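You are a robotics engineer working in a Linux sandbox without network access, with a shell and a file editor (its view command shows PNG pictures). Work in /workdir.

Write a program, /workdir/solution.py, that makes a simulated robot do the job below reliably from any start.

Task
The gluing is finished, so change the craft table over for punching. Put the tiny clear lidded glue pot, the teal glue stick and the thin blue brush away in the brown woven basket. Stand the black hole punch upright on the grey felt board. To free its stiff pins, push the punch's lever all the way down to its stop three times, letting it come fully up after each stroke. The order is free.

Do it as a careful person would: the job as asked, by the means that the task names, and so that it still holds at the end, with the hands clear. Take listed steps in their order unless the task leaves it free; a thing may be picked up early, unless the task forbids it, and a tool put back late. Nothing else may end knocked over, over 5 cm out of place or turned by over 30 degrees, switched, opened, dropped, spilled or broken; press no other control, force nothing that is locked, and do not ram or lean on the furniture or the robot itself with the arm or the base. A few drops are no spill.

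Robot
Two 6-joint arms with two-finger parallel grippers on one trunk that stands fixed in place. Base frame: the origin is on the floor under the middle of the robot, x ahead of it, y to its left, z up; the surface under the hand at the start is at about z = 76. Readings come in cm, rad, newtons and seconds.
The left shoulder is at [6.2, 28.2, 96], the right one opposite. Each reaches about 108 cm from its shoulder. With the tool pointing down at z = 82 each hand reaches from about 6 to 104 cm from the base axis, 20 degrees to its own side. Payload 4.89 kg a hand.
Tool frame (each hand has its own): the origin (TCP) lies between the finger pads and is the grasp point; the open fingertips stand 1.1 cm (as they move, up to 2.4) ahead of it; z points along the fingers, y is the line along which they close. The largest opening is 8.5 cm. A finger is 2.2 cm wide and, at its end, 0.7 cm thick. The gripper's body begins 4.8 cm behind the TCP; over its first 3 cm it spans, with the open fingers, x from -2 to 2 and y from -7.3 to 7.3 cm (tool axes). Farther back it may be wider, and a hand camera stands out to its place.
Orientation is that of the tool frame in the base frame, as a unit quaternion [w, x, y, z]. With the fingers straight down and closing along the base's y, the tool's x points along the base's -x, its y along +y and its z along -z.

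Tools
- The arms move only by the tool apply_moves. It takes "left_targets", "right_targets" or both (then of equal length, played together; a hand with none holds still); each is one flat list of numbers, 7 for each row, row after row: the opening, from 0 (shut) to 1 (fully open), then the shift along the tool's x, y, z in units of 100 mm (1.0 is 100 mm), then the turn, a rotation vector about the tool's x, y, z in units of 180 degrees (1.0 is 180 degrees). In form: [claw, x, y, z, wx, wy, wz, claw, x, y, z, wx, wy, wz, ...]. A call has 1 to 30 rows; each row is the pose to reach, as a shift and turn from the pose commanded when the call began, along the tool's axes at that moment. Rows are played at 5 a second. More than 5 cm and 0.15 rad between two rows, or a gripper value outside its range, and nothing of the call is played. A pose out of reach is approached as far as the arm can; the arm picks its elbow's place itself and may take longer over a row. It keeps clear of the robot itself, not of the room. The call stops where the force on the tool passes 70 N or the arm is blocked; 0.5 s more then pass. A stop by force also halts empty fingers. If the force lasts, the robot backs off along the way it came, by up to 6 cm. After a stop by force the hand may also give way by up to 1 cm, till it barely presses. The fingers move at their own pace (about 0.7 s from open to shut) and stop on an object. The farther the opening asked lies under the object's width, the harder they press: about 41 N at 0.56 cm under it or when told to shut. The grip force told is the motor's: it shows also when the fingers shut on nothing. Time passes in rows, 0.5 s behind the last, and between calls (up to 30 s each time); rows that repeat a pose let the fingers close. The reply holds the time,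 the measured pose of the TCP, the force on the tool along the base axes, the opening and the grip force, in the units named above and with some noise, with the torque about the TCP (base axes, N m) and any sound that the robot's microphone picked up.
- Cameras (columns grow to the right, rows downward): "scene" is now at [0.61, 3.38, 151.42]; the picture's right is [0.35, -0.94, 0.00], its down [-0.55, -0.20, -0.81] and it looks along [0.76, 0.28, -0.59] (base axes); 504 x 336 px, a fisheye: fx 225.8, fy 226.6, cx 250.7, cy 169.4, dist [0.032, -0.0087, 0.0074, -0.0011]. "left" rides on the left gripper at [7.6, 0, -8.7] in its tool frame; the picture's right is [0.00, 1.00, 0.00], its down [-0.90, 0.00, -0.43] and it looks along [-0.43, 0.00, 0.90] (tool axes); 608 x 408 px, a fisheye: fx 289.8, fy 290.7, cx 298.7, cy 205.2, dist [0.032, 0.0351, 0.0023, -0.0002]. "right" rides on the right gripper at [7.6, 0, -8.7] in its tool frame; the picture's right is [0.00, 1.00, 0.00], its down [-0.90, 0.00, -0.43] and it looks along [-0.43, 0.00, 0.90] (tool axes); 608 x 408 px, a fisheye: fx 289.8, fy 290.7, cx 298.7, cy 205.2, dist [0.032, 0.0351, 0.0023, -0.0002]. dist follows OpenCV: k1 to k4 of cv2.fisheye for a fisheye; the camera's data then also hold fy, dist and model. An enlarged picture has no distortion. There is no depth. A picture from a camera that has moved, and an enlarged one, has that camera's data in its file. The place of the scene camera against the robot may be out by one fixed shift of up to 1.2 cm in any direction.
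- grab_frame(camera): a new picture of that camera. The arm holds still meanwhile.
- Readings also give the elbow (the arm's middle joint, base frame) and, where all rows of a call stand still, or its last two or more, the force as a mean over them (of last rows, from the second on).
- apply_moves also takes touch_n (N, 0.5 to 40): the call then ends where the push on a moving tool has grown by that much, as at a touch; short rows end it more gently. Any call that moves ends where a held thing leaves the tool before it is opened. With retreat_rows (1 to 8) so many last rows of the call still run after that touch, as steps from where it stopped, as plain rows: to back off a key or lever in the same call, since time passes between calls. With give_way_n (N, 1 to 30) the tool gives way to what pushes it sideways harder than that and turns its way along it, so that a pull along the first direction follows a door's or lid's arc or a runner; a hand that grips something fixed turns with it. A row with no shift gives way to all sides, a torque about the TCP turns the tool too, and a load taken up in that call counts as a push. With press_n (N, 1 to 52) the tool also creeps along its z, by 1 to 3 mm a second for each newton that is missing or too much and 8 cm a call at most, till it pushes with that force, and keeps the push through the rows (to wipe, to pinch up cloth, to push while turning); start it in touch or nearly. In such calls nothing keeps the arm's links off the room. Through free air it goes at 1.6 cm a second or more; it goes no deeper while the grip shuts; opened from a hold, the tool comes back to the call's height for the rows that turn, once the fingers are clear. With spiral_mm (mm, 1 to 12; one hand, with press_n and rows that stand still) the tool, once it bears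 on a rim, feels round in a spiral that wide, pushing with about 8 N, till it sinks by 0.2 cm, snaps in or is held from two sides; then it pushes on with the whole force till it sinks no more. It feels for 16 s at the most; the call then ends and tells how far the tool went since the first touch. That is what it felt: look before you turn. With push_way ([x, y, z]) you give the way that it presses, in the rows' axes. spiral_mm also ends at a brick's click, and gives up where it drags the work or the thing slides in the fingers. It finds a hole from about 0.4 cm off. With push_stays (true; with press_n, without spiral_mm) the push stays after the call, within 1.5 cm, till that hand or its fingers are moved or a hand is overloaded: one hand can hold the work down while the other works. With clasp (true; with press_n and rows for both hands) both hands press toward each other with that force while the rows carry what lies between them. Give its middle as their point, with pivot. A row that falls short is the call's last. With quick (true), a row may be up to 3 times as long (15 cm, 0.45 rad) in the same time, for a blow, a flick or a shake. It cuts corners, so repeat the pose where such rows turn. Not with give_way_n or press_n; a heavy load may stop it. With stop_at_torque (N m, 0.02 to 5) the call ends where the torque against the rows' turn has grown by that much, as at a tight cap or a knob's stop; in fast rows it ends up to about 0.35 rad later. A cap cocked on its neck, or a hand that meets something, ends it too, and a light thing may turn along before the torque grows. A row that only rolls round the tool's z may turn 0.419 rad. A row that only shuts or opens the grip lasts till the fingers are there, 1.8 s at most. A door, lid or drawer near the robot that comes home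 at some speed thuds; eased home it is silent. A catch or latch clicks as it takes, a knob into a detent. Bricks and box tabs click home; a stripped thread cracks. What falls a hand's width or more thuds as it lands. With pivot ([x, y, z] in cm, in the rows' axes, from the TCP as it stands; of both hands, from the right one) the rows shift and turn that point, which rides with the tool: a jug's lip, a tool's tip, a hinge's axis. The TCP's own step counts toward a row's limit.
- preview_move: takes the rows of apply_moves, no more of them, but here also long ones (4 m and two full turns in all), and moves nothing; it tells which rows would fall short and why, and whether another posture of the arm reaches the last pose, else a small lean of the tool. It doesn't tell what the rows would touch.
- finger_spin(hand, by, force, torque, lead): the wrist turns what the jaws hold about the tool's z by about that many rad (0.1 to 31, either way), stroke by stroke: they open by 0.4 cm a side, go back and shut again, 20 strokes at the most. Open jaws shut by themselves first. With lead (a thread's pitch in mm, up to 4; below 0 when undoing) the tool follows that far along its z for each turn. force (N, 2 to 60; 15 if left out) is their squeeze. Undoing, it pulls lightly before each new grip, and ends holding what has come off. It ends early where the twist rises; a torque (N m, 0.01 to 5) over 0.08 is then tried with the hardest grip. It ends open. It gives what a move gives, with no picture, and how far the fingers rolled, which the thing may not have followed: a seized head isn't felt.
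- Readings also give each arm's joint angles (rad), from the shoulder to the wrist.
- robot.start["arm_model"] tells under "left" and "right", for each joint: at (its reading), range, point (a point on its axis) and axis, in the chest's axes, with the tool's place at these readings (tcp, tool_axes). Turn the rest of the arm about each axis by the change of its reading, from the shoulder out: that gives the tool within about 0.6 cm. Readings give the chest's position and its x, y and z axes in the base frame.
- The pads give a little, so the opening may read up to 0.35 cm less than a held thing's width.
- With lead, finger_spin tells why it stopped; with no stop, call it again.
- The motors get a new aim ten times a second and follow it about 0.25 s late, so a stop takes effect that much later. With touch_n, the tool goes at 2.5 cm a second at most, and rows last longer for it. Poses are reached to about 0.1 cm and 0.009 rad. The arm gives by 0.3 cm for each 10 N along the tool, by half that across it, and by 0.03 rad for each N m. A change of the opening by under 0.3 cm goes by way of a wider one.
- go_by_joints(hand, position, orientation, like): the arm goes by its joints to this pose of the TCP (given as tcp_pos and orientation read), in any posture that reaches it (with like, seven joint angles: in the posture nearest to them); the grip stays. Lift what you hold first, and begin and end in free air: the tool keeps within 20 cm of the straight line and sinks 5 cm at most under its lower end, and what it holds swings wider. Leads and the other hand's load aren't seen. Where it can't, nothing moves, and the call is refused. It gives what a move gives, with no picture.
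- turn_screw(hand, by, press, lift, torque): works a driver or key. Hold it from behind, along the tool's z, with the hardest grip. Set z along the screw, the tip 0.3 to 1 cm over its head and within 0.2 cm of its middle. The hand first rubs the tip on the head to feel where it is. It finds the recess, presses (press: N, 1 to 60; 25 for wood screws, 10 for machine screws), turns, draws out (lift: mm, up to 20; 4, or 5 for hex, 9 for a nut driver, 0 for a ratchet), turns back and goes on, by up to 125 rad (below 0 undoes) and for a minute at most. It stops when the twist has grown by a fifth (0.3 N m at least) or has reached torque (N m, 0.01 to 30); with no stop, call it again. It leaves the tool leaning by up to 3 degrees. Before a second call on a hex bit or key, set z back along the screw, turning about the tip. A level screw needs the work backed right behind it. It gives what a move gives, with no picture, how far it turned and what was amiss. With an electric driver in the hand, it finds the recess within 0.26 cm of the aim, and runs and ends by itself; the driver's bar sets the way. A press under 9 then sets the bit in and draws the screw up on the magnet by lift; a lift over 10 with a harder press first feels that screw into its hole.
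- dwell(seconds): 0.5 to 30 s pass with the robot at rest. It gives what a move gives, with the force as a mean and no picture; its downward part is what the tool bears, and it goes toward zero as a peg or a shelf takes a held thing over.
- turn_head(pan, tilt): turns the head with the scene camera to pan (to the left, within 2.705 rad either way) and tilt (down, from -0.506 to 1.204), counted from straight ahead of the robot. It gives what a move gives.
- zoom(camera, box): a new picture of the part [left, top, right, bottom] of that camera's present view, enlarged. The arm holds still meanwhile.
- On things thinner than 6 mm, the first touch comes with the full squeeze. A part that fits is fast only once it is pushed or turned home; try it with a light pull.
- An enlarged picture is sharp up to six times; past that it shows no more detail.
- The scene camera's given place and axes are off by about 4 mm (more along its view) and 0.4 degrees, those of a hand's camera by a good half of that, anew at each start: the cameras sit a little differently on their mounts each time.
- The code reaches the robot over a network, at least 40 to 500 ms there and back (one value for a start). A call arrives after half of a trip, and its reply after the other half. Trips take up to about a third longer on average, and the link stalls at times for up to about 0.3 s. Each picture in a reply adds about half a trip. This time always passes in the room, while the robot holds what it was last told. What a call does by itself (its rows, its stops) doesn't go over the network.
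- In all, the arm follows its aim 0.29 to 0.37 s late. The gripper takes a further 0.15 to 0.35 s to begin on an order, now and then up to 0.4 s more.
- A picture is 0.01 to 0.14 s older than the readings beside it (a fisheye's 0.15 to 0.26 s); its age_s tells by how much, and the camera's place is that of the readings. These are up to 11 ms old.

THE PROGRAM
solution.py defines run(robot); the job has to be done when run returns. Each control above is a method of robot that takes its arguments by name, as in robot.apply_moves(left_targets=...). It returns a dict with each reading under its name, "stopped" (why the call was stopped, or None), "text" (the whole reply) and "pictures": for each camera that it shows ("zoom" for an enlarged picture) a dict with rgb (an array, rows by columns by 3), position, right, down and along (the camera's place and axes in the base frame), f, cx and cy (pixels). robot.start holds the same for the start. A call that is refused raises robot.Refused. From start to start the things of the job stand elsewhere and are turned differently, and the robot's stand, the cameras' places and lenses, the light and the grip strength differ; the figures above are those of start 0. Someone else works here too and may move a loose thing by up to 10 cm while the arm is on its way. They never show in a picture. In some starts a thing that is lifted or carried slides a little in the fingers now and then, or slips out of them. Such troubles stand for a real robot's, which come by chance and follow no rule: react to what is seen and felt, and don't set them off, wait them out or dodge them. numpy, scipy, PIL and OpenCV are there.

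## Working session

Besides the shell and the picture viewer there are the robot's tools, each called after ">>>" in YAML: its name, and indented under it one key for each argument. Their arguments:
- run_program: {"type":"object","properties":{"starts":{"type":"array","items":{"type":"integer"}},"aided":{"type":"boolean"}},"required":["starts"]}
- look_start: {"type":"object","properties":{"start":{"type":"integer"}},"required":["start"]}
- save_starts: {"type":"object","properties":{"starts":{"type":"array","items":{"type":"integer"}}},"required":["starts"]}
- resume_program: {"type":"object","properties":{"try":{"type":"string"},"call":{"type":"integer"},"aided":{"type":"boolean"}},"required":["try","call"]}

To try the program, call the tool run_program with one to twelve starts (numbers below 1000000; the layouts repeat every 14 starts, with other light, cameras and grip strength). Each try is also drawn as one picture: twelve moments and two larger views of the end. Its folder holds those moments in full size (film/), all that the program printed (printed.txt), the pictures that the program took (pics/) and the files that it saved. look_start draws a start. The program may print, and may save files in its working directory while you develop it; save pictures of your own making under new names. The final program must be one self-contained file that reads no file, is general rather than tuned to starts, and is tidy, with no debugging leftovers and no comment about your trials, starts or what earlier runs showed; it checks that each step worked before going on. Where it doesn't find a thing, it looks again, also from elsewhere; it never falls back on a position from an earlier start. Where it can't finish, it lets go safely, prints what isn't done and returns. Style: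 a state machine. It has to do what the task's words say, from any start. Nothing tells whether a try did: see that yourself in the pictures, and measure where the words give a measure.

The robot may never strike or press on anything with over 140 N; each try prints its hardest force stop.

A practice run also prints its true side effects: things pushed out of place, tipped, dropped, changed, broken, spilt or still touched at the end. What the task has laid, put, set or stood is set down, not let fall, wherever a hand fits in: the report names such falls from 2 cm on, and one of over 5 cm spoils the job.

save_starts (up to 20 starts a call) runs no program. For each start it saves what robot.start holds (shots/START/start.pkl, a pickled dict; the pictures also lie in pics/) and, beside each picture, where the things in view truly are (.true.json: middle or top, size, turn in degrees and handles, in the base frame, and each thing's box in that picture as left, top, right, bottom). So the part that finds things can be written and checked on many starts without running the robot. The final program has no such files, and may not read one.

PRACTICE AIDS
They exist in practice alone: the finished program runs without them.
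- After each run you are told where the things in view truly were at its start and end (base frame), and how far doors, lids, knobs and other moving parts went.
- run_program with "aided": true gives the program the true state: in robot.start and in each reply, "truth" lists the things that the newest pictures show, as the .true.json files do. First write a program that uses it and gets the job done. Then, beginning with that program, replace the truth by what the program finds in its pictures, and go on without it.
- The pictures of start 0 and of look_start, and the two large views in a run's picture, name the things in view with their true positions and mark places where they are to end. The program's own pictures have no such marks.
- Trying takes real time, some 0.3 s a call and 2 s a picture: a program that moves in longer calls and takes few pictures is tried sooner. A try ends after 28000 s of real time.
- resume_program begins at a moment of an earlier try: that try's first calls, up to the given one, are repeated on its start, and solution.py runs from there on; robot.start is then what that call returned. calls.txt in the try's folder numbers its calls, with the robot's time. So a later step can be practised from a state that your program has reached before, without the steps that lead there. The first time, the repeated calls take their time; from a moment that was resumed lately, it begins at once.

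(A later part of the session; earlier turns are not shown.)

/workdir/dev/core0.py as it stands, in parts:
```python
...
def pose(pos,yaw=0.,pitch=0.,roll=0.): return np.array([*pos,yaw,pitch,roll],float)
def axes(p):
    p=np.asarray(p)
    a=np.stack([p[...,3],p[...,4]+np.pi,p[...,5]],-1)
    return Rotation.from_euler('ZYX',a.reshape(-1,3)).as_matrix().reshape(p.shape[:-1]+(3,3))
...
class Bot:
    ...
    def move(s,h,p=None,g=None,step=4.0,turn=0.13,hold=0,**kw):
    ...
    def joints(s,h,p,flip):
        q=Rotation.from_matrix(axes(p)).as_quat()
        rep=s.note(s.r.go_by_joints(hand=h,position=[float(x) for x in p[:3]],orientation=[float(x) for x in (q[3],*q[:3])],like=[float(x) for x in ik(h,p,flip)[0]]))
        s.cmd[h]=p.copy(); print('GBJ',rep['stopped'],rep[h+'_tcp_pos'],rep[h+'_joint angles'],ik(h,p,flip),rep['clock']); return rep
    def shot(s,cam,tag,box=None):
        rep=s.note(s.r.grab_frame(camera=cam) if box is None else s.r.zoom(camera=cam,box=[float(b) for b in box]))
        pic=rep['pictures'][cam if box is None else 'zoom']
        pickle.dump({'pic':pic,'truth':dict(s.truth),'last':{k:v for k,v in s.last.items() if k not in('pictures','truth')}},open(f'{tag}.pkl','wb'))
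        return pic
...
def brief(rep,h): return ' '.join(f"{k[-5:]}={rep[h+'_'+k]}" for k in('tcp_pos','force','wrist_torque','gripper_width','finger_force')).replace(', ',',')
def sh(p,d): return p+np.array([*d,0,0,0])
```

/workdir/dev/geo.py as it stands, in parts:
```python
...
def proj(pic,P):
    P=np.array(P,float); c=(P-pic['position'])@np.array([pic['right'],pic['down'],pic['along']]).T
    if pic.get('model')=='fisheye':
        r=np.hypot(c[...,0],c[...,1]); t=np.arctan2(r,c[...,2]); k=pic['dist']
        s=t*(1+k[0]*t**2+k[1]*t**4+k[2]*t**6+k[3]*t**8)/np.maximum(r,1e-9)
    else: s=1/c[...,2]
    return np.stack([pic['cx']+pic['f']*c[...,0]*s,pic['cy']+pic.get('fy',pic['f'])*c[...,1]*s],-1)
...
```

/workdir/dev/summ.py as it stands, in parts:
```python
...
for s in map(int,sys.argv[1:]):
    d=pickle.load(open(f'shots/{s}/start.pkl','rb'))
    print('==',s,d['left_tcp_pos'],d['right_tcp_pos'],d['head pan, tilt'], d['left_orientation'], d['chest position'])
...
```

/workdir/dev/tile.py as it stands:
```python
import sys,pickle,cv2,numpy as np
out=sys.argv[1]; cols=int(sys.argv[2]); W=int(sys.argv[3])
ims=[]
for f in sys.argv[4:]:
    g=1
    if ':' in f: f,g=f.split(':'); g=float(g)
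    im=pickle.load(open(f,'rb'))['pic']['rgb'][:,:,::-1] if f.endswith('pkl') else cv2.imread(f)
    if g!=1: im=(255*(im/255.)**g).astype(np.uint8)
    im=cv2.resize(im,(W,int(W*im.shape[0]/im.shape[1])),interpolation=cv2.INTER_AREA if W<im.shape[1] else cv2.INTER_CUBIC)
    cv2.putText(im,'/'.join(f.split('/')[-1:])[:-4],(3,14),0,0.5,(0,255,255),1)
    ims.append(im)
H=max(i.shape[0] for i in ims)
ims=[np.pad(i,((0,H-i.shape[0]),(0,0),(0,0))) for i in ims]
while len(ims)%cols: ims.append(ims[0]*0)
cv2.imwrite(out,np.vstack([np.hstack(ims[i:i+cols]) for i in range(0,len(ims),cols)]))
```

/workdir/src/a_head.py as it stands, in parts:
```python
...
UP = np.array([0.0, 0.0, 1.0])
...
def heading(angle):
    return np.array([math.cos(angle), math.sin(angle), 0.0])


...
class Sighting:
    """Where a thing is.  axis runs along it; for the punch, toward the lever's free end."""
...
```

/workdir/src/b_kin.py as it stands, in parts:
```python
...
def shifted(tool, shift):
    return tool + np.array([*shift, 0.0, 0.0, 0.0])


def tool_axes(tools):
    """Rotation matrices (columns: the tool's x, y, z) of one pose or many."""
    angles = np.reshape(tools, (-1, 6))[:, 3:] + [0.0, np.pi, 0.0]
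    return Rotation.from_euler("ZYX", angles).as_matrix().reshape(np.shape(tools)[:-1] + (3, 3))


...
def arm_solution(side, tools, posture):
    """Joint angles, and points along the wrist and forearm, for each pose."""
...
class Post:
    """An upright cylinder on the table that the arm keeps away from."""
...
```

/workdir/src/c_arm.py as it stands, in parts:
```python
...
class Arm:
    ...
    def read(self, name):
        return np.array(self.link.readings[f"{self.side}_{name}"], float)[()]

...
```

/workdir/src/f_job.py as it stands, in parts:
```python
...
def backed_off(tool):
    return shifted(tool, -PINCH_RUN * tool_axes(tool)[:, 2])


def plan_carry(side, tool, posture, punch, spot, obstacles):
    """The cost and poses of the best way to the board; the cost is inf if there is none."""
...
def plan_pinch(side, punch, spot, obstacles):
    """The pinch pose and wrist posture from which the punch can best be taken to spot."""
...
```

>>> run_program:
  starts: [0]
  aided: true

```text
start 0: the program did not end by itself; ended at 19139 s after 19667 calls; force stops 10, the hardest at 614 N; side effects: ironing pad was pushed out of place; pressed on the robot itself with the arm or base; picture: runs/006_start0/film.png
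truly, at the start (base frame, cm): glue stick middle [63.4, 17.2, 80.8], turned 177.0 degrees; woven basket middle [49.6, 31.1, 83.3], turned -3.0 degrees; glue pot middle [84.1, 29.2, 77.2], turned -178.0 degrees; glue brush middle [78.3, 9.6, 76.6], turned 32.0 degrees; hole punch middle [59.5, -32.6, 77.9], turned -99.0 degrees; felt ironing board top [49.0, -4.0, 77.2], turned -90.0 degrees; hole punch lever middle [58.5, -32.4, 81.8], turned to -0.0 degrees (shut 0.0, open 16.0); basket handle middle [49.8, 38.3, 88.6], turned to 97.0 degrees (shut -97.0, open 97.0); felt ironing board middle [49.0, -4.0, 76.6], turned -90.0 degrees; paper towel middle [72.4, -9.6, 76.7], its own corners [[78.7, -2.5, 77.3], [65.4, -3.4, 76.2], [66.3, -16.8, 76.2], [79.0, -15.8, 79.2]], 98% lying open
truly, at the end (base frame, cm): glue stick middle [47.5, 31.1, 81.5], turned 179.0 degrees; woven basket middle [49.6, 31.1, 83.3], turned -3.0 degrees; glue brush middle [50.8, 29.5, 82.4], turned 99.0 degrees; hole punch middle [66.9, -8.1, 77.9], turned -91.0 degrees; felt ironing board top [42.5, -18.3, 77.2], turned -87.0 degrees; hole punch lever middle [65.9, -8.1, 81.8], turned to -0.0 degrees (shut 0.0, open 16.0); felt ironing board middle [42.5, -18.3, 76.6], turned -87.0 degrees; basket handle middle [49.8, 38.3, 88.6], turned to 97.0 degrees (shut -97.0, open 97.0); paper towel middle [74.9, -8.3, 77.1], its own corners [[79.8, -0.4, 78.7], [67.7, -2.8, 76.0], [69.9, -16.1, 76.3], [80.0, -13.5, 81.8]], 85% lying open; paper plate middle [81.2, -39.3, 76.7], turned 180.0 degrees
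truly, parts that move: hole punch lever turns from 0 (shut) to 16 (open) degrees: -0 at the start, -0 to -0 on the way, -0 at the end; basket handle turns from -97 (shut) to 97 (open) degrees: 97 at the start, 97 to 97 on the way, 97 at the end; glue pot lid turns from 0 (shut) to 150 (open) degrees: -0 at the start, -0 to 0.1 on the way, -0 at the end
hort of its aim
while backing off: the right hand fell short of its aim
lever strokes: the right hand fell short of its aim
while backing off: the right hand fell short of its aim
lever strokes: the right hand fell short of its aim
while backing off: the right hand fell short of its aim
lever strokes: the right hand fell short of its aim
while backing off: the right hand fell short of its aim
lever strokes: the right hand fell short of its aim
while backing off: the right hand fell short of its aim
lever strokes: the right hand fell short of its aim
while backing off: the right hand fell short of its aim
lever strokes: the right hand fell short of its aim
while backing off: the right hand fell short of its aim
lever strokes: the right hand fell short of its aim
while backing off: the right hand fell short of its aim
lever strokes: the right hand fell short of its aim
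while backing off: the right hand fell short of its aim
lever strokes: the right hand fell short of its aim
while backing off: the right hand fell short of its aim
lever strokes: the right hand fell short of its aim
while backing off: the right hand fell short of its aim
lever strokes: the right hand fell short of its aim
while backing off: the right hand fell short of its aim
lever strokes: the right hand fell short of its aim
while backing off: the right hand fell short of its aim
lever strokes: the right hand fell short of its aim
while backing off: the right hand fell short of its aim
lever strokes: the right hand fell short of its aim
while backing off: the right hand fell short of its aim
lever strokes: the right hand fell short of its aim
while backing off: the right hand fell short of its aim
lever strokes: the right hand fell short of its aim
while backing off: the right hand fell short of its aim
lever strokes: the right hand fell short of its aim
while backing off: the right hand fell short of its aim
lever strokes: the right hand fell short of its aim
while backing off: the right hand fell short of its aim
lever strokes: the right hand fell short of its aim
while backing off: the right hand fell short of its aim
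lever strokes: the right hand fell short of its aim
while backing off: the right hand fell short of its aim
lever strokes: the right hand fell short of its aim
while backing off: the right hand fell short of its aim
lever strokes: the right hand fell short of its aim
while backing off: the right hand fell short of its aim
lever strokes: the right hand fell short of its aim
```

```bash
cd /workdir; R=runs/006_start0; head -60 $R/printed.txt | cut -c1-260; sed -n 55,125p $R/calls.txt | awk '{printf "%s:%s:%s ",$1,$2,$4}'; ls $R/film | head -20
```

```text
   [truth] 27.3 glue pot [84.1, 29.2, 77.2] -> [84.1, 29.2, 81.2] -178.0 2
   [truth] 32.0 glue pot [84.1, 29.2, 81.2] -> [51.7, 30.8, 94.7] -154.0 3
   [truth] 38.0 glue pot [51.8, 30.8, 94.7] -> [51.8, 31.0, 84.8] -154.0 3
   [truth] 40.9 glue pot [51.8, 31.0, 84.8] -> [51.7, 31.0, 79.2] -154.0 3
   [truth] 43.4 glue pot [51.7, 31.0, 79.2] -> [51.7, 31.0, 77.8] -154.0 3
    in basket glue pot [2.1 0.  1.7] 0 [76.7, 78.8] planned [2.1 0.  1.8]
   [truth] 67.5 glue stick [63.4, 17.2, 80.9] -> [63.4, 17.3, 84.9] 177.0 0
   [truth] 71.4 glue stick [63.4, 17.3, 84.9] -> [47.5, 31.1, 98.2] 179.0 0
   [truth] 77.4 glue stick [47.5, 31.1, 98.2] -> [47.5, 31.1, 88.4] 179.0 0
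   [truth] 80.2 glue stick [47.5, 31.1, 88.4] -> [47.5, 31.1, 83.0] 179.0 0
   [truth] 82.7 glue stick [47.5, 31.1, 83.0] -> [47.5, 31.1, 81.6] 179.0 0
    in basket glue pot [2.1 0.  1.7] 0 [76.7, 78.8] planned [2.1 0.  1.8]
    in basket glue stick [-2.1  0.   5.5] 0 [76.7, 86.4] planned [-2.1  0.   5.7]
brush: it slipped out of the fingers
brush: the fingers closed to 0.0 cm
brush: the fingers closed to 0.0 cm
brush: the fingers closed to 0.0 cm
   [truth] 223.8 glue brush [78.2, 9.9, 76.7] -> [78.2, 9.8, 80.6] 31.0 168
   [truth] 228.5 glue brush [78.2, 9.8, 80.6] -> [55.5, 26.4, 99.1] 92.0 139
   [truth] 230.0 glue brush [55.5, 26.4, 99.1] -> [51.4, 29.3, 100.4] 105.0 131
   [truth] 236.0 glue brush [51.3, 29.3, 100.4] -> [51.3, 29.4, 90.6] 105.0 131
   [truth] 238.9 glue brush [51.3, 29.4, 90.6] -> [51.4, 29.4, 85.2] 105.0 131
   [truth] 241.5 glue brush [51.4, 29.4, 85.2] -> [51.4, 29.4, 83.6] 105.0 132
   [truth] 243.2 glue brush [51.4, 29.4, 83.6] -> [50.8, 29.5, 82.4] 99.0 134
    in basket glue pot [2.1 0.  1.7] 0 [76.7, 78.8] planned [2.1 0.  1.8]
    in basket glue stick [-2.1  0.   5.5] 0 [76.7, 86.4] planned [-2.1  0.   5.7]
    in basket brush [ 1.2 -1.6  6.4] 134 [76.4, 88.4] planned [ 1.7 -1.7  7.6]
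   [truth] 293.3 hole punch [59.6, -32.6, 78.1] -> [59.6, -32.6, 80.9] -99.0 1
   [truth] 298.4 hole punch [59.6, -32.6, 80.9] -> [49.0, -4.1, 80.8] -99.0 1
   [truth] 300.8 hole punch [49.0, -4.1, 80.8] -> [49.1, -3.9, 79.2] -99.0 1
hole punch: the right hand fell short of its aim
while backing off: the right hand fell short of its aim
hole punch: stopped in row 4 (right hand): the force on the tool passed its limit at 614 N (the readings are from after the stop); the commanded pose is now the measured one
   [truth] 312.7 hole punch [49.1, -3.9, 79.1] -> [51.3, -2.7, 79.1] -95.0 0
   [truth] 312.7 felt ironing board [49.0, -4.0, 76.6] -> [51.7, -2.3, 76.6] -84.0 0
   [truth] 313.9 hole punch [51.3, -2.7, 79.1] -> [55.5, -3.8, 79.1] -102.0 0
while backing off: stopped in row 3 (right hand): the force on the tool passed its limit at 145 N (the readings are from after the stop); the commanded pose is now the measured one
hole punch: stopped in row 2 (right hand): the force on the tool passed its limit at 190 N (the readings are from after the stop); the commanded pose is now the measured one
while backing off: stopped in row 1 (right hand): the force on the tool passed its limit at 86 N (the readings are from after the stop); the commanded pose is now the measured one
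   [truth] 316.5 hole punch [55.5, -3.8, 79.1] -> [63.8, -7.3, 79.1] -117.0 0
   [truth] 316.5 felt ironing board [51.8, -2.3, 76.6] -> [55.6, -3.5, 76.6] -90.0 0
while backing off: stopped in row 3 (right hand): the force on the tool passed its limit at 134 N (the readings are from after the stop); the commanded pose is now the measured one
   [truth] 319.4 hole punch [63.8, -7.3, 79.1] -> [64.4, -7.7, 78.6] -102.0 6
   [truth] 319.4 felt ironing board [55.6, -3.5, 76.6] -> [50.8, -11.5, 76.6] -84.0 0
hole punch: stopped in row 3 (right hand): the force on the tool passed its limit at 475 N (the readings are from after the stop); the commanded pose is now the measured one
   [truth] 320.1 felt ironing board [50.8, -11.5, 76.6] -> [50.3, -12.0, 76.6] -83.0 0
while backing off: stopped in row 1 (right hand): the force on the tool passed its limit at 150 N (the readings are from after the stop); the commanded pose is now the measured one
   [truth] 321.8 hole punch [64.3, -7.8, 78.6] -> [66.9, -8.1, 77.9] -91.0 0
   [truth] 321.8 felt ironing board [50.3, -12.0, 76.6] -> [44.0, -17.6, 76.6] -84.0 0
while backing off: stopped in row 3 (right hand): the force on the tool passed its limit at 406 N (the readings are from after the stop); the commanded pose is now the measured one
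hole punch: stopped in row 1 (right hand): the force on the tool passed its limit at 85 N (the readings are from after the stop); the commanded pose is now the measured one
   [truth] 325.1 felt ironing board [44.0, -17.6, 76.6] -> [44.0, -19.0, 76.6] -85.0 0
while backing off: stopped in row 3 (right hand): the force on the tool passed its limit at 125 N (the readings are from after the stop); the commanded pose is now the measured one
   [truth] 326.9 felt ironing board [44.0, -19.0, 76.6] -> [43.1, -19.4, 76.6] -86.0 0
hole punch: the right hand fell short of its aim
   [truth] 330.5 felt ironing board [43.1, -19.4, 76.6] -> [42.5, -19.0, 76.6] -87.0 0
while backing off: stopped in row 3 (right hand): the arm was blocked (forearm on something outside); the commanded pose is now the measured one
lever strokes: the right hand fell short of its aim
   [truth] 335.9 felt ironing board [42.5, -19.0, 76.6] -> [42.5, -18.3, 76.6] -87.0 0
while backing off: stopped in row 3 (right hand): the arm was blocked (forearm on something outside); the commanded pose is now the measured one
55:105.8:apply_moves 56:108.7:apply_moves 57:109.8:apply_moves 58:111.7:apply_moves 59:113.3:apply_moves 60:116.0:apply_moves 61:117.1:apply_moves 62:120.2:apply_moves 63:120.5:zoom 64:122.8:apply_moves 65:128.1:apply_moves 66:128.2:zoom 67:130.2:apply_moves 68:133.0:apply_moves 69:135.7:apply_moves 70:136.8:apply_moves 71:138.7:apply_moves 72:140.8:apply_moves 73:143.8:apply_moves 74:144.8:apply_moves 75:148.3:apply_moves 76:148.4:zoom 77:150.8:apply_moves 78:156.1:apply_moves 79:156.2:zoom 80:158.2:apply_moves 81:160.9:apply_moves 82:163.7:apply_moves 83:164.8:apply_moves 84:166.9:apply_moves 85:169.0:apply_moves 86:171.7:apply_moves 87:172.8:apply_moves 88:175.9:apply_moves 89:176.0:zoom 90:178.4:apply_moves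 91:183.7:apply_moves 92:183.8:zoom 93:185.8:apply_moves 94:188.6:apply_moves 95:191.3:apply_moves 96:192.4:apply_moves 97:194.5:apply_moves 98:196.8:apply_moves 99:199.5:apply_moves 100:200.6:apply_moves 101:203.7:apply_moves 102:203.8:zoom 103:206.2:apply_moves 104:211.5:apply_moves 105:211.6:zoom 106:213.6:apply_moves 107:216.3:apply_moves 108:219.2:apply_moves 109:220.2:apply_moves 110:222.1:apply_moves 111:223.8:apply_moves 112:228.5:apply_moves 113:230.0:apply_moves 114:230.1:grab_frame 115:231.3:apply_moves 116:236.0:apply_moves 117:238.9:apply_moves 118:241.5:apply_moves 119:243.2:apply_moves 120:244.7:apply_moves 121:246.4:apply_moves 122:251.9:apply_moves 123:252.0:zoom 124:254.4:apply_moves 125:257.8:apply_moves 00_0s.png
01_267s.png
02_960s.png
03_2193s.png
04_3313s.png
05_4999s.png
06_6804s.png
07_8796s.png
08_10802s.png
09_13265s.png
10_16289s.png
11_19139s.png
```

```bash
cd /workdir; R=runs/006_start0; sed -n 126,160p $R/calls.txt | awk '{printf "%s:%s:%s ",$1,$2,$4}'; echo; du -sh $R; python3 - <<'E'
exec(open('/workdir/src/a_head.py').read()+open('/workdir/src/b_kin.py').read()+open('/workdir/src/f_job.py').read())
np.set_printoptions(precision=2,suppress=True)
pu=Sighting(np.array([59.5,-32.6,76]),heading(math.radians(171)))
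obs=[Post(np.array([49.6,31.1,76]),13,90.6)]
t,po=plan_pinch('right',pu,np.array([49,-4,77.2]),obs); print(t,po)
c,way=plan_carry('right',t,po,pu,np.array([49,-4,77.2]),obs)
d=shifted(way[-1],-1.6*UP)
for p in (way[-1],d,backed_off(d),shifted(backed_off(d),15*UP)):
    j,l=arm_solution('right',p,po); print(p,j,l[0,:2].tolist(),p[:3]-24.2*tool_axes(p)[:,2])
E
python3 dev/tile.py dev/t.png 2 700 $R/film/01_267s.png $R/film/02_960s.png
```

```text
126:257.9:zoom 127:260.9:apply_moves 128:261.0:zoom 129:263.3:apply_moves 130:263.4:zoom 131:267.0:apply_moves 132:267.1:zoom 133:270.9:apply_moves 134:270.9:zoom 135:272.4:apply_moves 136:277.3:go_by_joints 137:278.6:apply_moves 138:284.9:apply_moves 139:285.1:zoom 140:288.8:apply_moves 141:291.6:apply_moves 142:293.3:apply_moves 143:298.4:apply_moves 144:300.8:apply_moves 145:302.7:apply_moves 146:304.6:apply_moves 147:305.7:apply_moves 148:306.6:apply_moves 149:307.9:apply_moves 150:309.8:apply_moves 151:312.7:apply_moves 152:313.9:apply_moves 153:314.7:apply_moves 154:315.4:apply_moves 155:316.5:apply_moves 156:319.4:apply_moves 157:320.1:apply_moves 158:321.8:apply_moves 159:322.4:apply_moves 160:324.1:apply_moves 
23M	runs/006_start0
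[ 55.65 -31.99  82.9    1.41  -0.     1.33] -1
[45.15 -3.39 85.7   1.41 -0.    1.33] [[ 0.91  0.59  1.89  0.43 -2.59  1.98]] [[24.77220464077127, 3.898134186754895, 100.44282229591087], [35.342775121329616, -4.337340281394987, 100.44282229591087]] [21.96  0.28 91.55]
[45.15 -3.39 84.1   1.41 -0.    1.33] [[ 0.91  0.62  1.89  0.47 -2.59  1.98]] [[24.77220464077127, 3.898134186754895, 98.84282229591088], [35.342775121329616, -4.337340281394987, 98.84282229591088]] [21.96  0.28 89.95]
[38.44 -2.33 85.79  1.41 -0.    1.33] [[ 1.05  0.61  1.88  0.3  -2.71  2.14]] [[18.103363501019054, 6.364706824175585, 99.81223524857097], [29.749843461512736, -0.2624724045626152, 99.81223524857097]] [15.25  1.35 91.65]
[ 38.44  -2.33 100.79   1.41  -0.     1.33] [[ 1.05  0.36  1.78 -0.05 -2.71  2.14]] [[18.103363501019054, 6.364706824175585, 114.81223524857097], [29.749843461512736, -0.2624724045626152, 114.81223524857097]] [ 15.25   1.35 106.65]
```

View /workdir/dev/t.png

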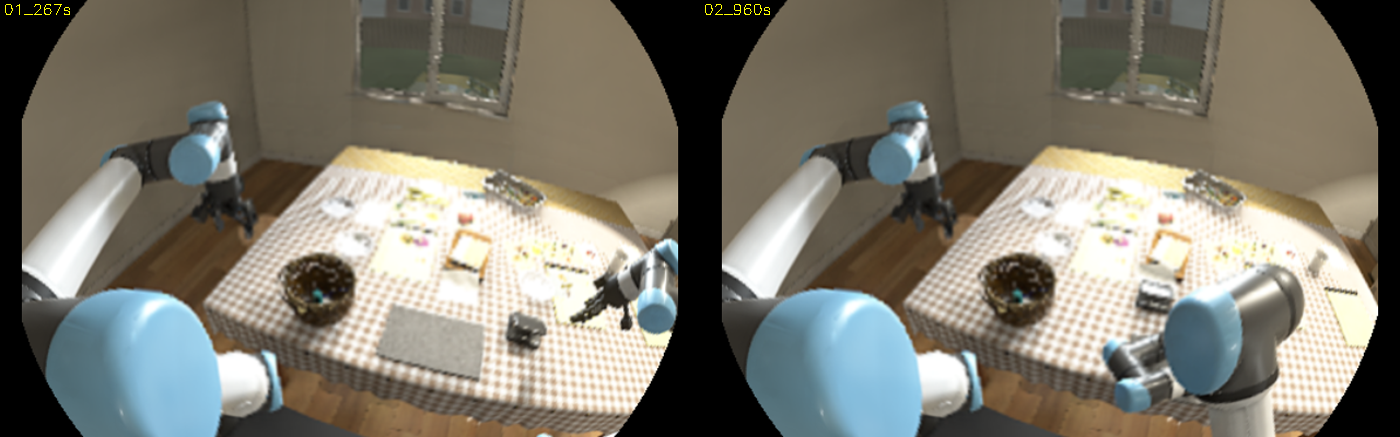

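```bash
cd /workdir; cat > dev/ex5.py <<'E'
def run(robot):
    r=robot.start
    skip=('left_','chest','head')
    def show(r): print([l for l in r['text'].split('\n') if not l.startswith(skip)])
    show(r)
    def prev(rows):
        p=robot.preview_move(right_targets=rows); print(list(p.keys()) if rows[3]==-0.12 else '', p['text'])
    prev([v for k in range(1,7) for v in [0.42,0,0,-0.12*k,0,0,0]])
    r=robot.apply_moves(right_targets=[v for k in range(1,7) for v in [0.42,0,0,-0.12*k,0,0,0]]); show(r)
    prev([v for k in range(1,7) for v in [0.42,0,0,-0.121*k,0,0,0]])
    robot.turn_head(pan=0.0,tilt=1.2); robot.grab_frame(camera='scene'); robot.grab_frame(camera='left')
E
cp dev/ex5.py solution.py
```

```text
(no output)
```

>>> resume_program:
  try: "runs/006_start0"
  call: 145

```text
start 0: the program ran to its end; ended at 307 s after 6 calls; force stops 0; side effects: none; picture: runs/007_start0/film.png
truly, at the start (base frame, cm): glue stick middle [63.4, 17.2, 80.8], turned 177.0 degrees; woven basket middle [49.6, 31.1, 83.3], turned -3.0 degrees; glue pot middle [84.1, 29.2, 77.2], turned -178.0 degrees; glue brush middle [78.3, 9.6, 76.6], turned 32.0 degrees; hole punch middle [59.5, -32.6, 77.9], turned -99.0 degrees; felt ironing board top [49.0, -4.0, 77.2], turned -90.0 degrees; hole punch lever middle [58.5, -32.4, 81.8], turned to -0.0 degrees (shut 0.0, open 16.0); basket handle middle [49.8, 38.3, 88.6], turned to 97.0 degrees (shut -97.0, open 97.0); felt ironing board middle [49.0, -4.0, 76.6], turned -90.0 degrees; paper towel middle [72.4, -9.6, 76.7], its own corners [[78.7, -2.5, 77.3], [65.4, -3.4, 76.2], [66.3, -16.8, 76.2], [79.0, -15.8, 79.2]], 98% lying open
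truly, at the end (base frame, cm): glue stick middle [47.5, 31.1, 81.5], turned 179.0 degrees; woven basket middle [49.6, 31.1, 83.3], turned -3.0 degrees; glue pot middle [51.7, 31.1, 77.7], turned -155.0 degrees; glue brush middle [50.8, 29.5, 82.4], turned 99.0 degrees; hole punch middle [49.1, -3.9, 79.1], turned -99.0 degrees; felt ironing board top [49.0, -4.0, 77.2], turned -90.0 degrees; hole punch lever middle [48.0, -3.7, 83.0], turned to -0.0 degrees (shut 0.0, open 16.0); felt ironing board middle [49.0, -4.0, 76.6], turned -90.0 degrees; basket handle middle [49.8, 38.3, 88.6], turned to 97.0 degrees (shut -97.0, open 97.0); paper towel middle [72.4, -9.6, 76.7], its own corners [[78.7, -2.5, 77.3], [65.4, -3.4, 76.2], [66.3, -16.8, 76.2], [79.0, -15.8, 79.2]], 98% lying open; glue pot lid middle [51.7, 31.0, 78.8], turned to -0.0 degrees (shut 0.0, open 150.0)
truly, parts that move: hole punch lever turns from 0 (shut) to 16 (open) degrees: -0 at the start, -0 to -0 on the way, -0 at the end; basket handle turns from -97 (shut) to 97 (open) degrees: 97 at the start, 97 to 97 on the way, 97 at the end; glue pot lid turns from 0 (shut) to 150 (open) degrees: -0 at the start, -0 to 0.1 on the way, -0 at the end
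['clock: 302.7', 'right_tcp_pos: [45.16, -3.35, 84.0]', 'right_orientation: [0.4, -0.514, 0.599, -0.466]', 'right_force: [-0.7, 0.1, 0.3]', 'right_mean force: [0.22, -0.02, -0.58]', 'right_wrist_torque: [0.01, 0.01, 0.02]', 'right_gripper_width: 3.61', 'right_finger_force: 0.0', 'right_joint angles: [0.908, 0.621, 0.0, 1.894, 0.466, -2.581, 1.984]', 'right_elbow: [20.61, -21.88, 130.64]', "right joints allow a turn about the tool's z of: [1.047, -5.061]"]
['stopped', 'text', 'right hand would fall short', 'pictures'] right hand would fall short: row 6 (row 6: the arm would meet the robot's body; short by 0.8 cm and 0.0 rad; no clear posture reaches the last pose from here; it does with the tool turned by [-0.07, 0.017, -0.262] rad about the base axes)
['clock: 304.7', 'right_tcp_pos: [39.04, -2.39, 85.58]', 'right_orientation: [0.4, -0.514, 0.599, -0.466]', 'right_force: [0.1, -0.3, 0.1]', 'right_wrist_torque: [0.02, 0.02, 0.01]', 'right_gripper_width: 3.61', 'right_finger_force: 0.1', 'right_joint angles: [1.038, 0.606, 0.0, 1.887, 0.321, -2.693, 2.122]', 'right_elbow: [17.78, -20.93, 131.02]', "right hand out of reach, approached as far as the arm can: row 6 (row 6: the arm would meet the robot's body; short by 0.9 cm and 0.0 rad)", "right joints allow a turn about the tool's z of: [0.873, -5.061]"]
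 right hand would fall short: row 1, 2, 3, 4, 5, 6 (row 1: the arm would meet the robot's body; short by 1.2 cm and 0.0 rad; another posture of the arm reaches the last pose)
```

```bash
cd /workdir; ls runs/007_start0/pics; python3 - <<'E'
import sys; sys.path.insert(0,'dev')
from geo import *
np.set_printoptions(precision=1,suppress=True)
S={s:pickle.load(open(f'shots/{s}/start.pkl','rb'))['pictures']['scene'] for s in (1,2,5,7,8)}
ims=[]
for z in (72,):
  for s in (1,2,8):
    xs=np.arange(-25,35,0.25); ys=np.arange(-70,70,0.25)
    P=np.stack(list(np.meshgrid(xs[::-1],ys[::-1],indexing='ij'))+[np.full((len(xs),len(ys)),z)],-1)
    uv=proj(S[s],P).astype(np.float32); im=cv2.remap(S[s]['rgb'],uv[...,0],uv[...,1],cv2.INTER_LINEAR)
    for x in range(-20,35,10): cv2.putText(im,str(x),(0,int((35-x)*4)),0,0.35,(255,255,0)); im[int((35-x)*4),::6]=255
    ims.append(im); print(S[s]['position'])
cv2.imwrite('dev/t.png',np.hstack(ims)[:,:,::-1])
E
```

```text
185_scene.json
185_scene.png
186_left.json
186_left.png
[ -2.8  -1.6 146.8]
[ -2.5   1.  146.8]
[ -2.8  -2.4 146.9]
```

View /workdir/dev/t.png

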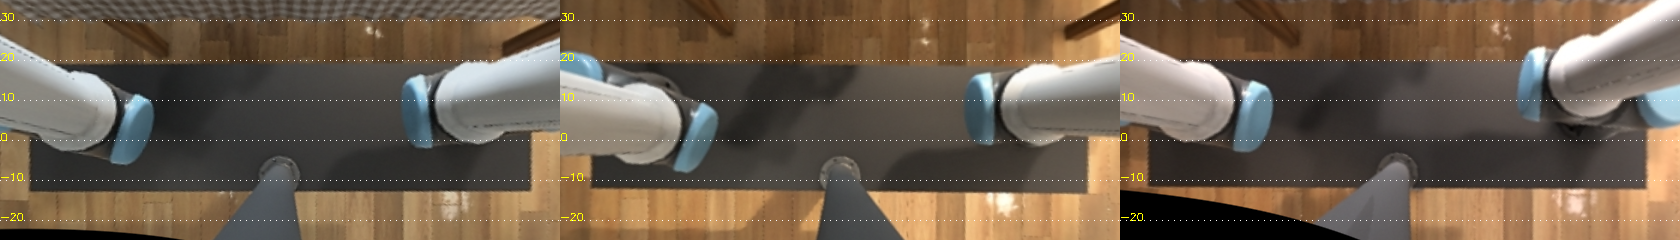

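```bash
cd /workdir; cat > dev/ex6.py <<'E'
def run(robot):
    b=Bot(robot); T=b.truth; h='left'
    def state(tag,*names):
        b.shot(h,tag)
        for n in names: t=T[n]; print('   ',t['centre'],t['yaw'],t['tilt'])
    p=pose([62,-34,100],np.pi/2,0,math.radians(76))
    b.joints('right',p,-1); R0=axes(p)
    for y in(-4,-15,-25,-35,-45,-55,-65):
      for z in (83,):
        P=[np.array([62,y,z+3.])]+[np.array([x,y,z+1.7]) for x in range(56,22,-2)]
        t=robot.preview_move(right_targets=[float(v) for q in P for v in [0.4,*(R0.T@(q-p[:3])/10),0,0,0]])['text']
        print(y,z,t[:190])
    b.joints('right',pose([45,-45,110]),1)
    c=np.array(T['glue brush']['centre']); a=math.radians(T['glue brush']['yaw']); d=np.array([math.cos(a),math.sin(a),0])
    b.move(h,pose([70,15,100],a-np.pi),g=2.5)
    for i,(off,lift) in enumerate([(4.0,0.05),(4.0,0.0),(4.0,0.1),(-4.5,0.0)]):
        c=np.array(T['glue brush']['centre'])
        p=pose(c+off*d+UP*(2.4-0.25),a-np.pi)
        b.move(h,sh(p,UP*6),g=2.5); b.move(h,sh(p,UP*1),step=1,touch_n=3)
        rep=b.move(h,sh(p,-UP*0.8),step=0.15,touch_n=2); print(i,brief(rep,h))
        p=b.cmd[h].copy(); p[2]=rep['left_tcp_pos'][2]+lift
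        rep=b.move(h,p,hold=1); print(brief(rep,h))
        rep=b.move(h,g=0,hold=2); print(brief(rep,h))
        rep=b.move(h,sh(p,UP*3),step=1,hold=2); print(brief(rep,h)); state(f'b{i}','glue brush')
        b.move(h,sh(p,UP*0.05),step=0.5,touch_n=3); b.move(h,g=2.5,hold=2); b.move(h,sh(p,UP*3)); state('tmp','glue brush')
E
cat dev/core0.py dev/ex6.py > solution.py
```

```text
(no output)
```

>>> run_program:
  starts: [0]
  aided: true

```text
start 0: the program ran to its end; ended at 77 s after 54 calls; force stops 0; side effects: none; picture: runs/008_start0/film.png
truly, at the start (base frame, cm): glue stick middle [63.4, 17.2, 80.8], turned 177.0 degrees; woven basket middle [49.6, 31.1, 83.3], turned -3.0 degrees; glue pot middle [84.1, 29.2, 77.2], turned -178.0 degrees; glue brush middle [78.3, 9.6, 76.6], turned 32.0 degrees; hole punch middle [59.5, -32.6, 77.9], turned -99.0 degrees; felt ironing board top [49.0, -4.0, 77.2], turned -90.0 degrees; hole punch lever middle [58.5, -32.4, 81.8], turned to -0.0 degrees (shut 0.0, open 16.0); basket handle middle [49.8, 38.3, 88.6], turned to 97.0 degrees (shut -97.0, open 97.0); felt ironing board middle [49.0, -4.0, 76.6], turned -90.0 degrees; paper towel middle [72.4, -9.6, 76.7], its own corners [[78.7, -2.5, 77.3], [65.4, -3.4, 76.2], [66.3, -16.8, 76.2], [79.0, -15.8, 79.2]], 98% lying open
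truly, at the end (base frame, cm): glue stick middle [63.4, 17.2, 80.8], turned 177.0 degrees; woven basket middle [49.6, 31.1, 83.3], turned -3.0 degrees; glue pot middle [84.1, 29.2, 77.2], turned -178.0 degrees; glue brush middle [78.1, 9.8, 76.6], turned 32.0 degrees; hole punch middle [59.5, -32.6, 77.9], turned -99.0 degrees; felt ironing board top [49.0, -4.0, 77.2], turned -90.0 degrees; hole punch lever middle [58.5, -32.4, 81.8], turned to -0.0 degrees (shut 0.0, open 16.0); leaf crumb middle [75.0, 10.6, 76.4], turned -180.0 degrees; phlox sprig middle [81.6, 6.6, 76.4], turned -180.0 degrees; ruled pad middle [86.0, 12.2, 76.2], turned 180.0 degrees; paper towel middle [72.4, -9.6, 76.7], its own corners [[78.7, -2.5, 77.3], [65.4, -3.4, 76.2], [66.3, -16.8, 76.2], [79.0, -15.8, 79.2]], 98% lying open; gold-framed card middle [91.7, 10.4, 76.4], turned 178.0 degrees; kraft card box middle [88.4, -11.7, 77.3], turned 171.0 degrees; mounting card middle [87.9, -11.7, 76.4], turned 172.0 degrees; envelope middle [90.4, -12.2, 78.8], turned 164.0 degrees; paper plate middle [81.6, 31.7, 76.7], turned 180.0 degrees
truly, parts that move: hole punch lever turns from 0 (shut) to 16 (open) degrees: -0 at the start, -0 to -0 on the way, -0 at the end; basket handle turns from -97 (shut) to 97 (open) degrees: 97 at the start, 97 to 97 on the way, 97 at the end; glue pot lid turns from 0 (shut) to 150 (open) degrees: -0 at the start, -0 to -0 on the way, -0 at the end
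 the tool changed by as much as was asked; the commanded pose now lies on the row's line, as far along as the tool got
0 p_pos=[81.73,11.73,78.79] force=[0.4,0.2,1.6] orque=[0.0,0.03,0.01] width=2.52 force=0.2
p_pos=[81.71,11.74,78.88] force=[0.0,0.0,0.0] orque=[0.02,0.02,0.02] width=2.52 force=0.1
p_pos=[81.74,11.72,78.97] force=[-0.5,-0.6,1.7] orque=[-0.02,0.02,0.0] width=0.48 force=37.5
p_pos=[81.68,11.74,81.84] force=[0.2,-0.5,0.8] orque=[0.02,-0.02,0.0] width=0.48 force=37.7
    [78.3, 9.6, 79.6] 32.0 7
STOP stopped in row 6 (left hand): the force on the tool changed by as much as was asked; the commanded pose now lies on the row's line, as far along as the tool got
    [78.2, 9.7, 76.6] 32.0 30
STOP stopped in row 8 (left hand): the force on the tool changed by as much as was asked; the commanded pose now lies on the row's line, as far along as the tool got
1 p_pos=[81.56,11.84,78.79] force=[0.8,0.0,0.6] orque=[-0.01,0.03,-0.01] width=2.44 force=0.1
p_pos=[81.56,11.84,78.79] force=[0.4,0.2,-0.2] orque=[0.0,0.01,0.02] width=2.44 force=0.1
p_pos=[81.56,11.84,78.81] force=[-0.7,-0.1,1.2] orque=[0.01,-0.02,-0.03] width=0.55 force=37.7
p_pos=[81.65,11.86,81.63] force=[1.1,-0.2,-0.5] orque=[-0.03,-0.01,0.05] width=0.55 force=37.6
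    [78.3, 9.7, 79.5] 32.0 4
    [78.3, 9.6, 76.6] 32.0 30
STOP stopped in row 8 (left hand): the force on the tool changed by as much as was asked; the commanded pose now lies on the row's line, as far along as the tool got
2 p_pos=[81.72,11.74,78.77] force=[0.0,-0.7,1.0] orque=[-0.03,0.04,0.01] width=2.49 force=0.1
p_pos=[81.63,11.72,78.89] force=[0.1,-0.1,0.2] orque=[-0.04,0.01,0.04] width=2.49 force=0.1
p_pos=[81.63,11.72,78.89] force=[-0.1,0.1,0.2] orque=[0.0,-0.04,0.03] width=0.52 force=38.1
p_pos=[81.71,11.73,81.89] force=[0.0,-0.8,0.1] orque=[0.02,-0.01,-0.01] width=0.49 force=37.5
    [78.3, 9.6, 79.7] 32.0 4
    [78.2, 9.7, 76.6] 32.0 30
STOP stopped in row 9 (left hand): the force on the tool changed by as much as was asked; the commanded pose now lies on the row's line, as far along as the tool got
3 p_pos=[74.44,7.34,78.78] force=[0.3,-0.8,0.7] orque=[0.02,0.01,-0.03] width=2.49 force=0.1
p_pos=[74.44,7.33,78.78] force=[0.2,0.5,-0.1] orque=[-0.04,0.01,-0.01] width=2.49 force=0.0
p_pos=[74.39,7.43,78.86] force=[0.4,0.8,2.0] orque=[0.08,-0.11,-0.01] width=0.38 force=36.2
p_pos=[74.38,7.28,81.82] force=[0.9,0.3,0.3] orque=[0.03,-0.02,-0.01] width=0.38 force=36.5
    [78.2, 9.6, 79.6] 32.0 3
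    [78.1, 9.8, 76.6] 32.0 30
```

```bash
cd /workdir; R=$(ls -d runs/*_start0 | tail -1); grep -v ^STOP $R/printed.txt | head -12 | cut -c1-230; python3 dev/tile.py dev/t.png 3 500 $R/b0.pkl $R/b1.pkl $R/b3.pkl
```

```text
GBJ None [61.97, -34.04, 99.97] [-0.173, 0.031, 0.0, 2.166, 0.377, -1.401, 1.529] (array([-0.17 ,  0.032,  0.   ,  2.164,  0.377, -1.405,  1.529]), np.float64(115.5)) 4.2
-4 83 right hand would fall short: row 12, 13, 14, 15, 16, 17, 18 (row 12: the arm would meet the robot's body; short by 1.2 cm and 0.0 rad; no clear posture reaches the last pose from here; it do
-15 83 right hand would fall short: row 15, 16, 17, 18 (row 15: the arm would meet the robot's body; short by 0.4 cm and 0.0 rad; no clear posture reaches the last pose from here; it does with the 
-25 83 right hand would fall short: row 12, 13, 14, 15, 16, 17, 18 (row 12: the arm would meet the robot's body; short by 2.2 cm and 0.0 rad; no clear posture reaches the last pose from here; it do
-35 83 right hand would fall short: row 7, 8, 9, 10, 11, 12, 13, 14, 15, 16, 17, 18 (row 7: the arm would meet the robot's body; short by 1.5 cm and 0.0 rad; no clear posture reaches the last pose 
-45 83 right hand would fall short: row 7, 8, 9, 10, 11, 12, 13, 14, 15, 16, 17, 18 (row 7: the arm would meet the robot's body; short by 2.0 cm and 0.0 rad; no clear posture reaches the last pose 
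-55 83 right hand would fall short: row 10, 11, 12, 13, 14, 15, 16, 17, 18 (row 10: the arm would meet the robot's body; short by 1.7 cm and 0.0 rad; no clear posture reaches the last pose from her
-65 83 right hand would fall short: row 15, 16, 17, 18 (row 15: the arm would meet the robot's body; short by 0.5 cm and 0.0 rad; another posture of the arm reaches the last pose)
GBJ None [45.03, -45.0, 110.01] [-0.429, -0.295, 0.0, 1.927, 1.63, 1.567, -0.426] (array([-0.426, -0.295,  0.   ,  1.929,  1.634,  1.571, -0.426]), np.float64(134.2)) 9.1
0 p_pos=[81.73,11.73,78.79] force=[0.4,0.2,1.6] orque=[0.0,0.03,0.01] width=2.52 force=0.2
p_pos=[81.71,11.74,78.88] force=[0.0,0.0,0.0] orque=[0.02,0.02,0.02] width=2.52 force=0.1
p_pos=[81.74,11.72,78.97] force=[-0.5,-0.6,1.7] orque=[-0.02,0.02,0.0] width=0.48 force=37.5
```

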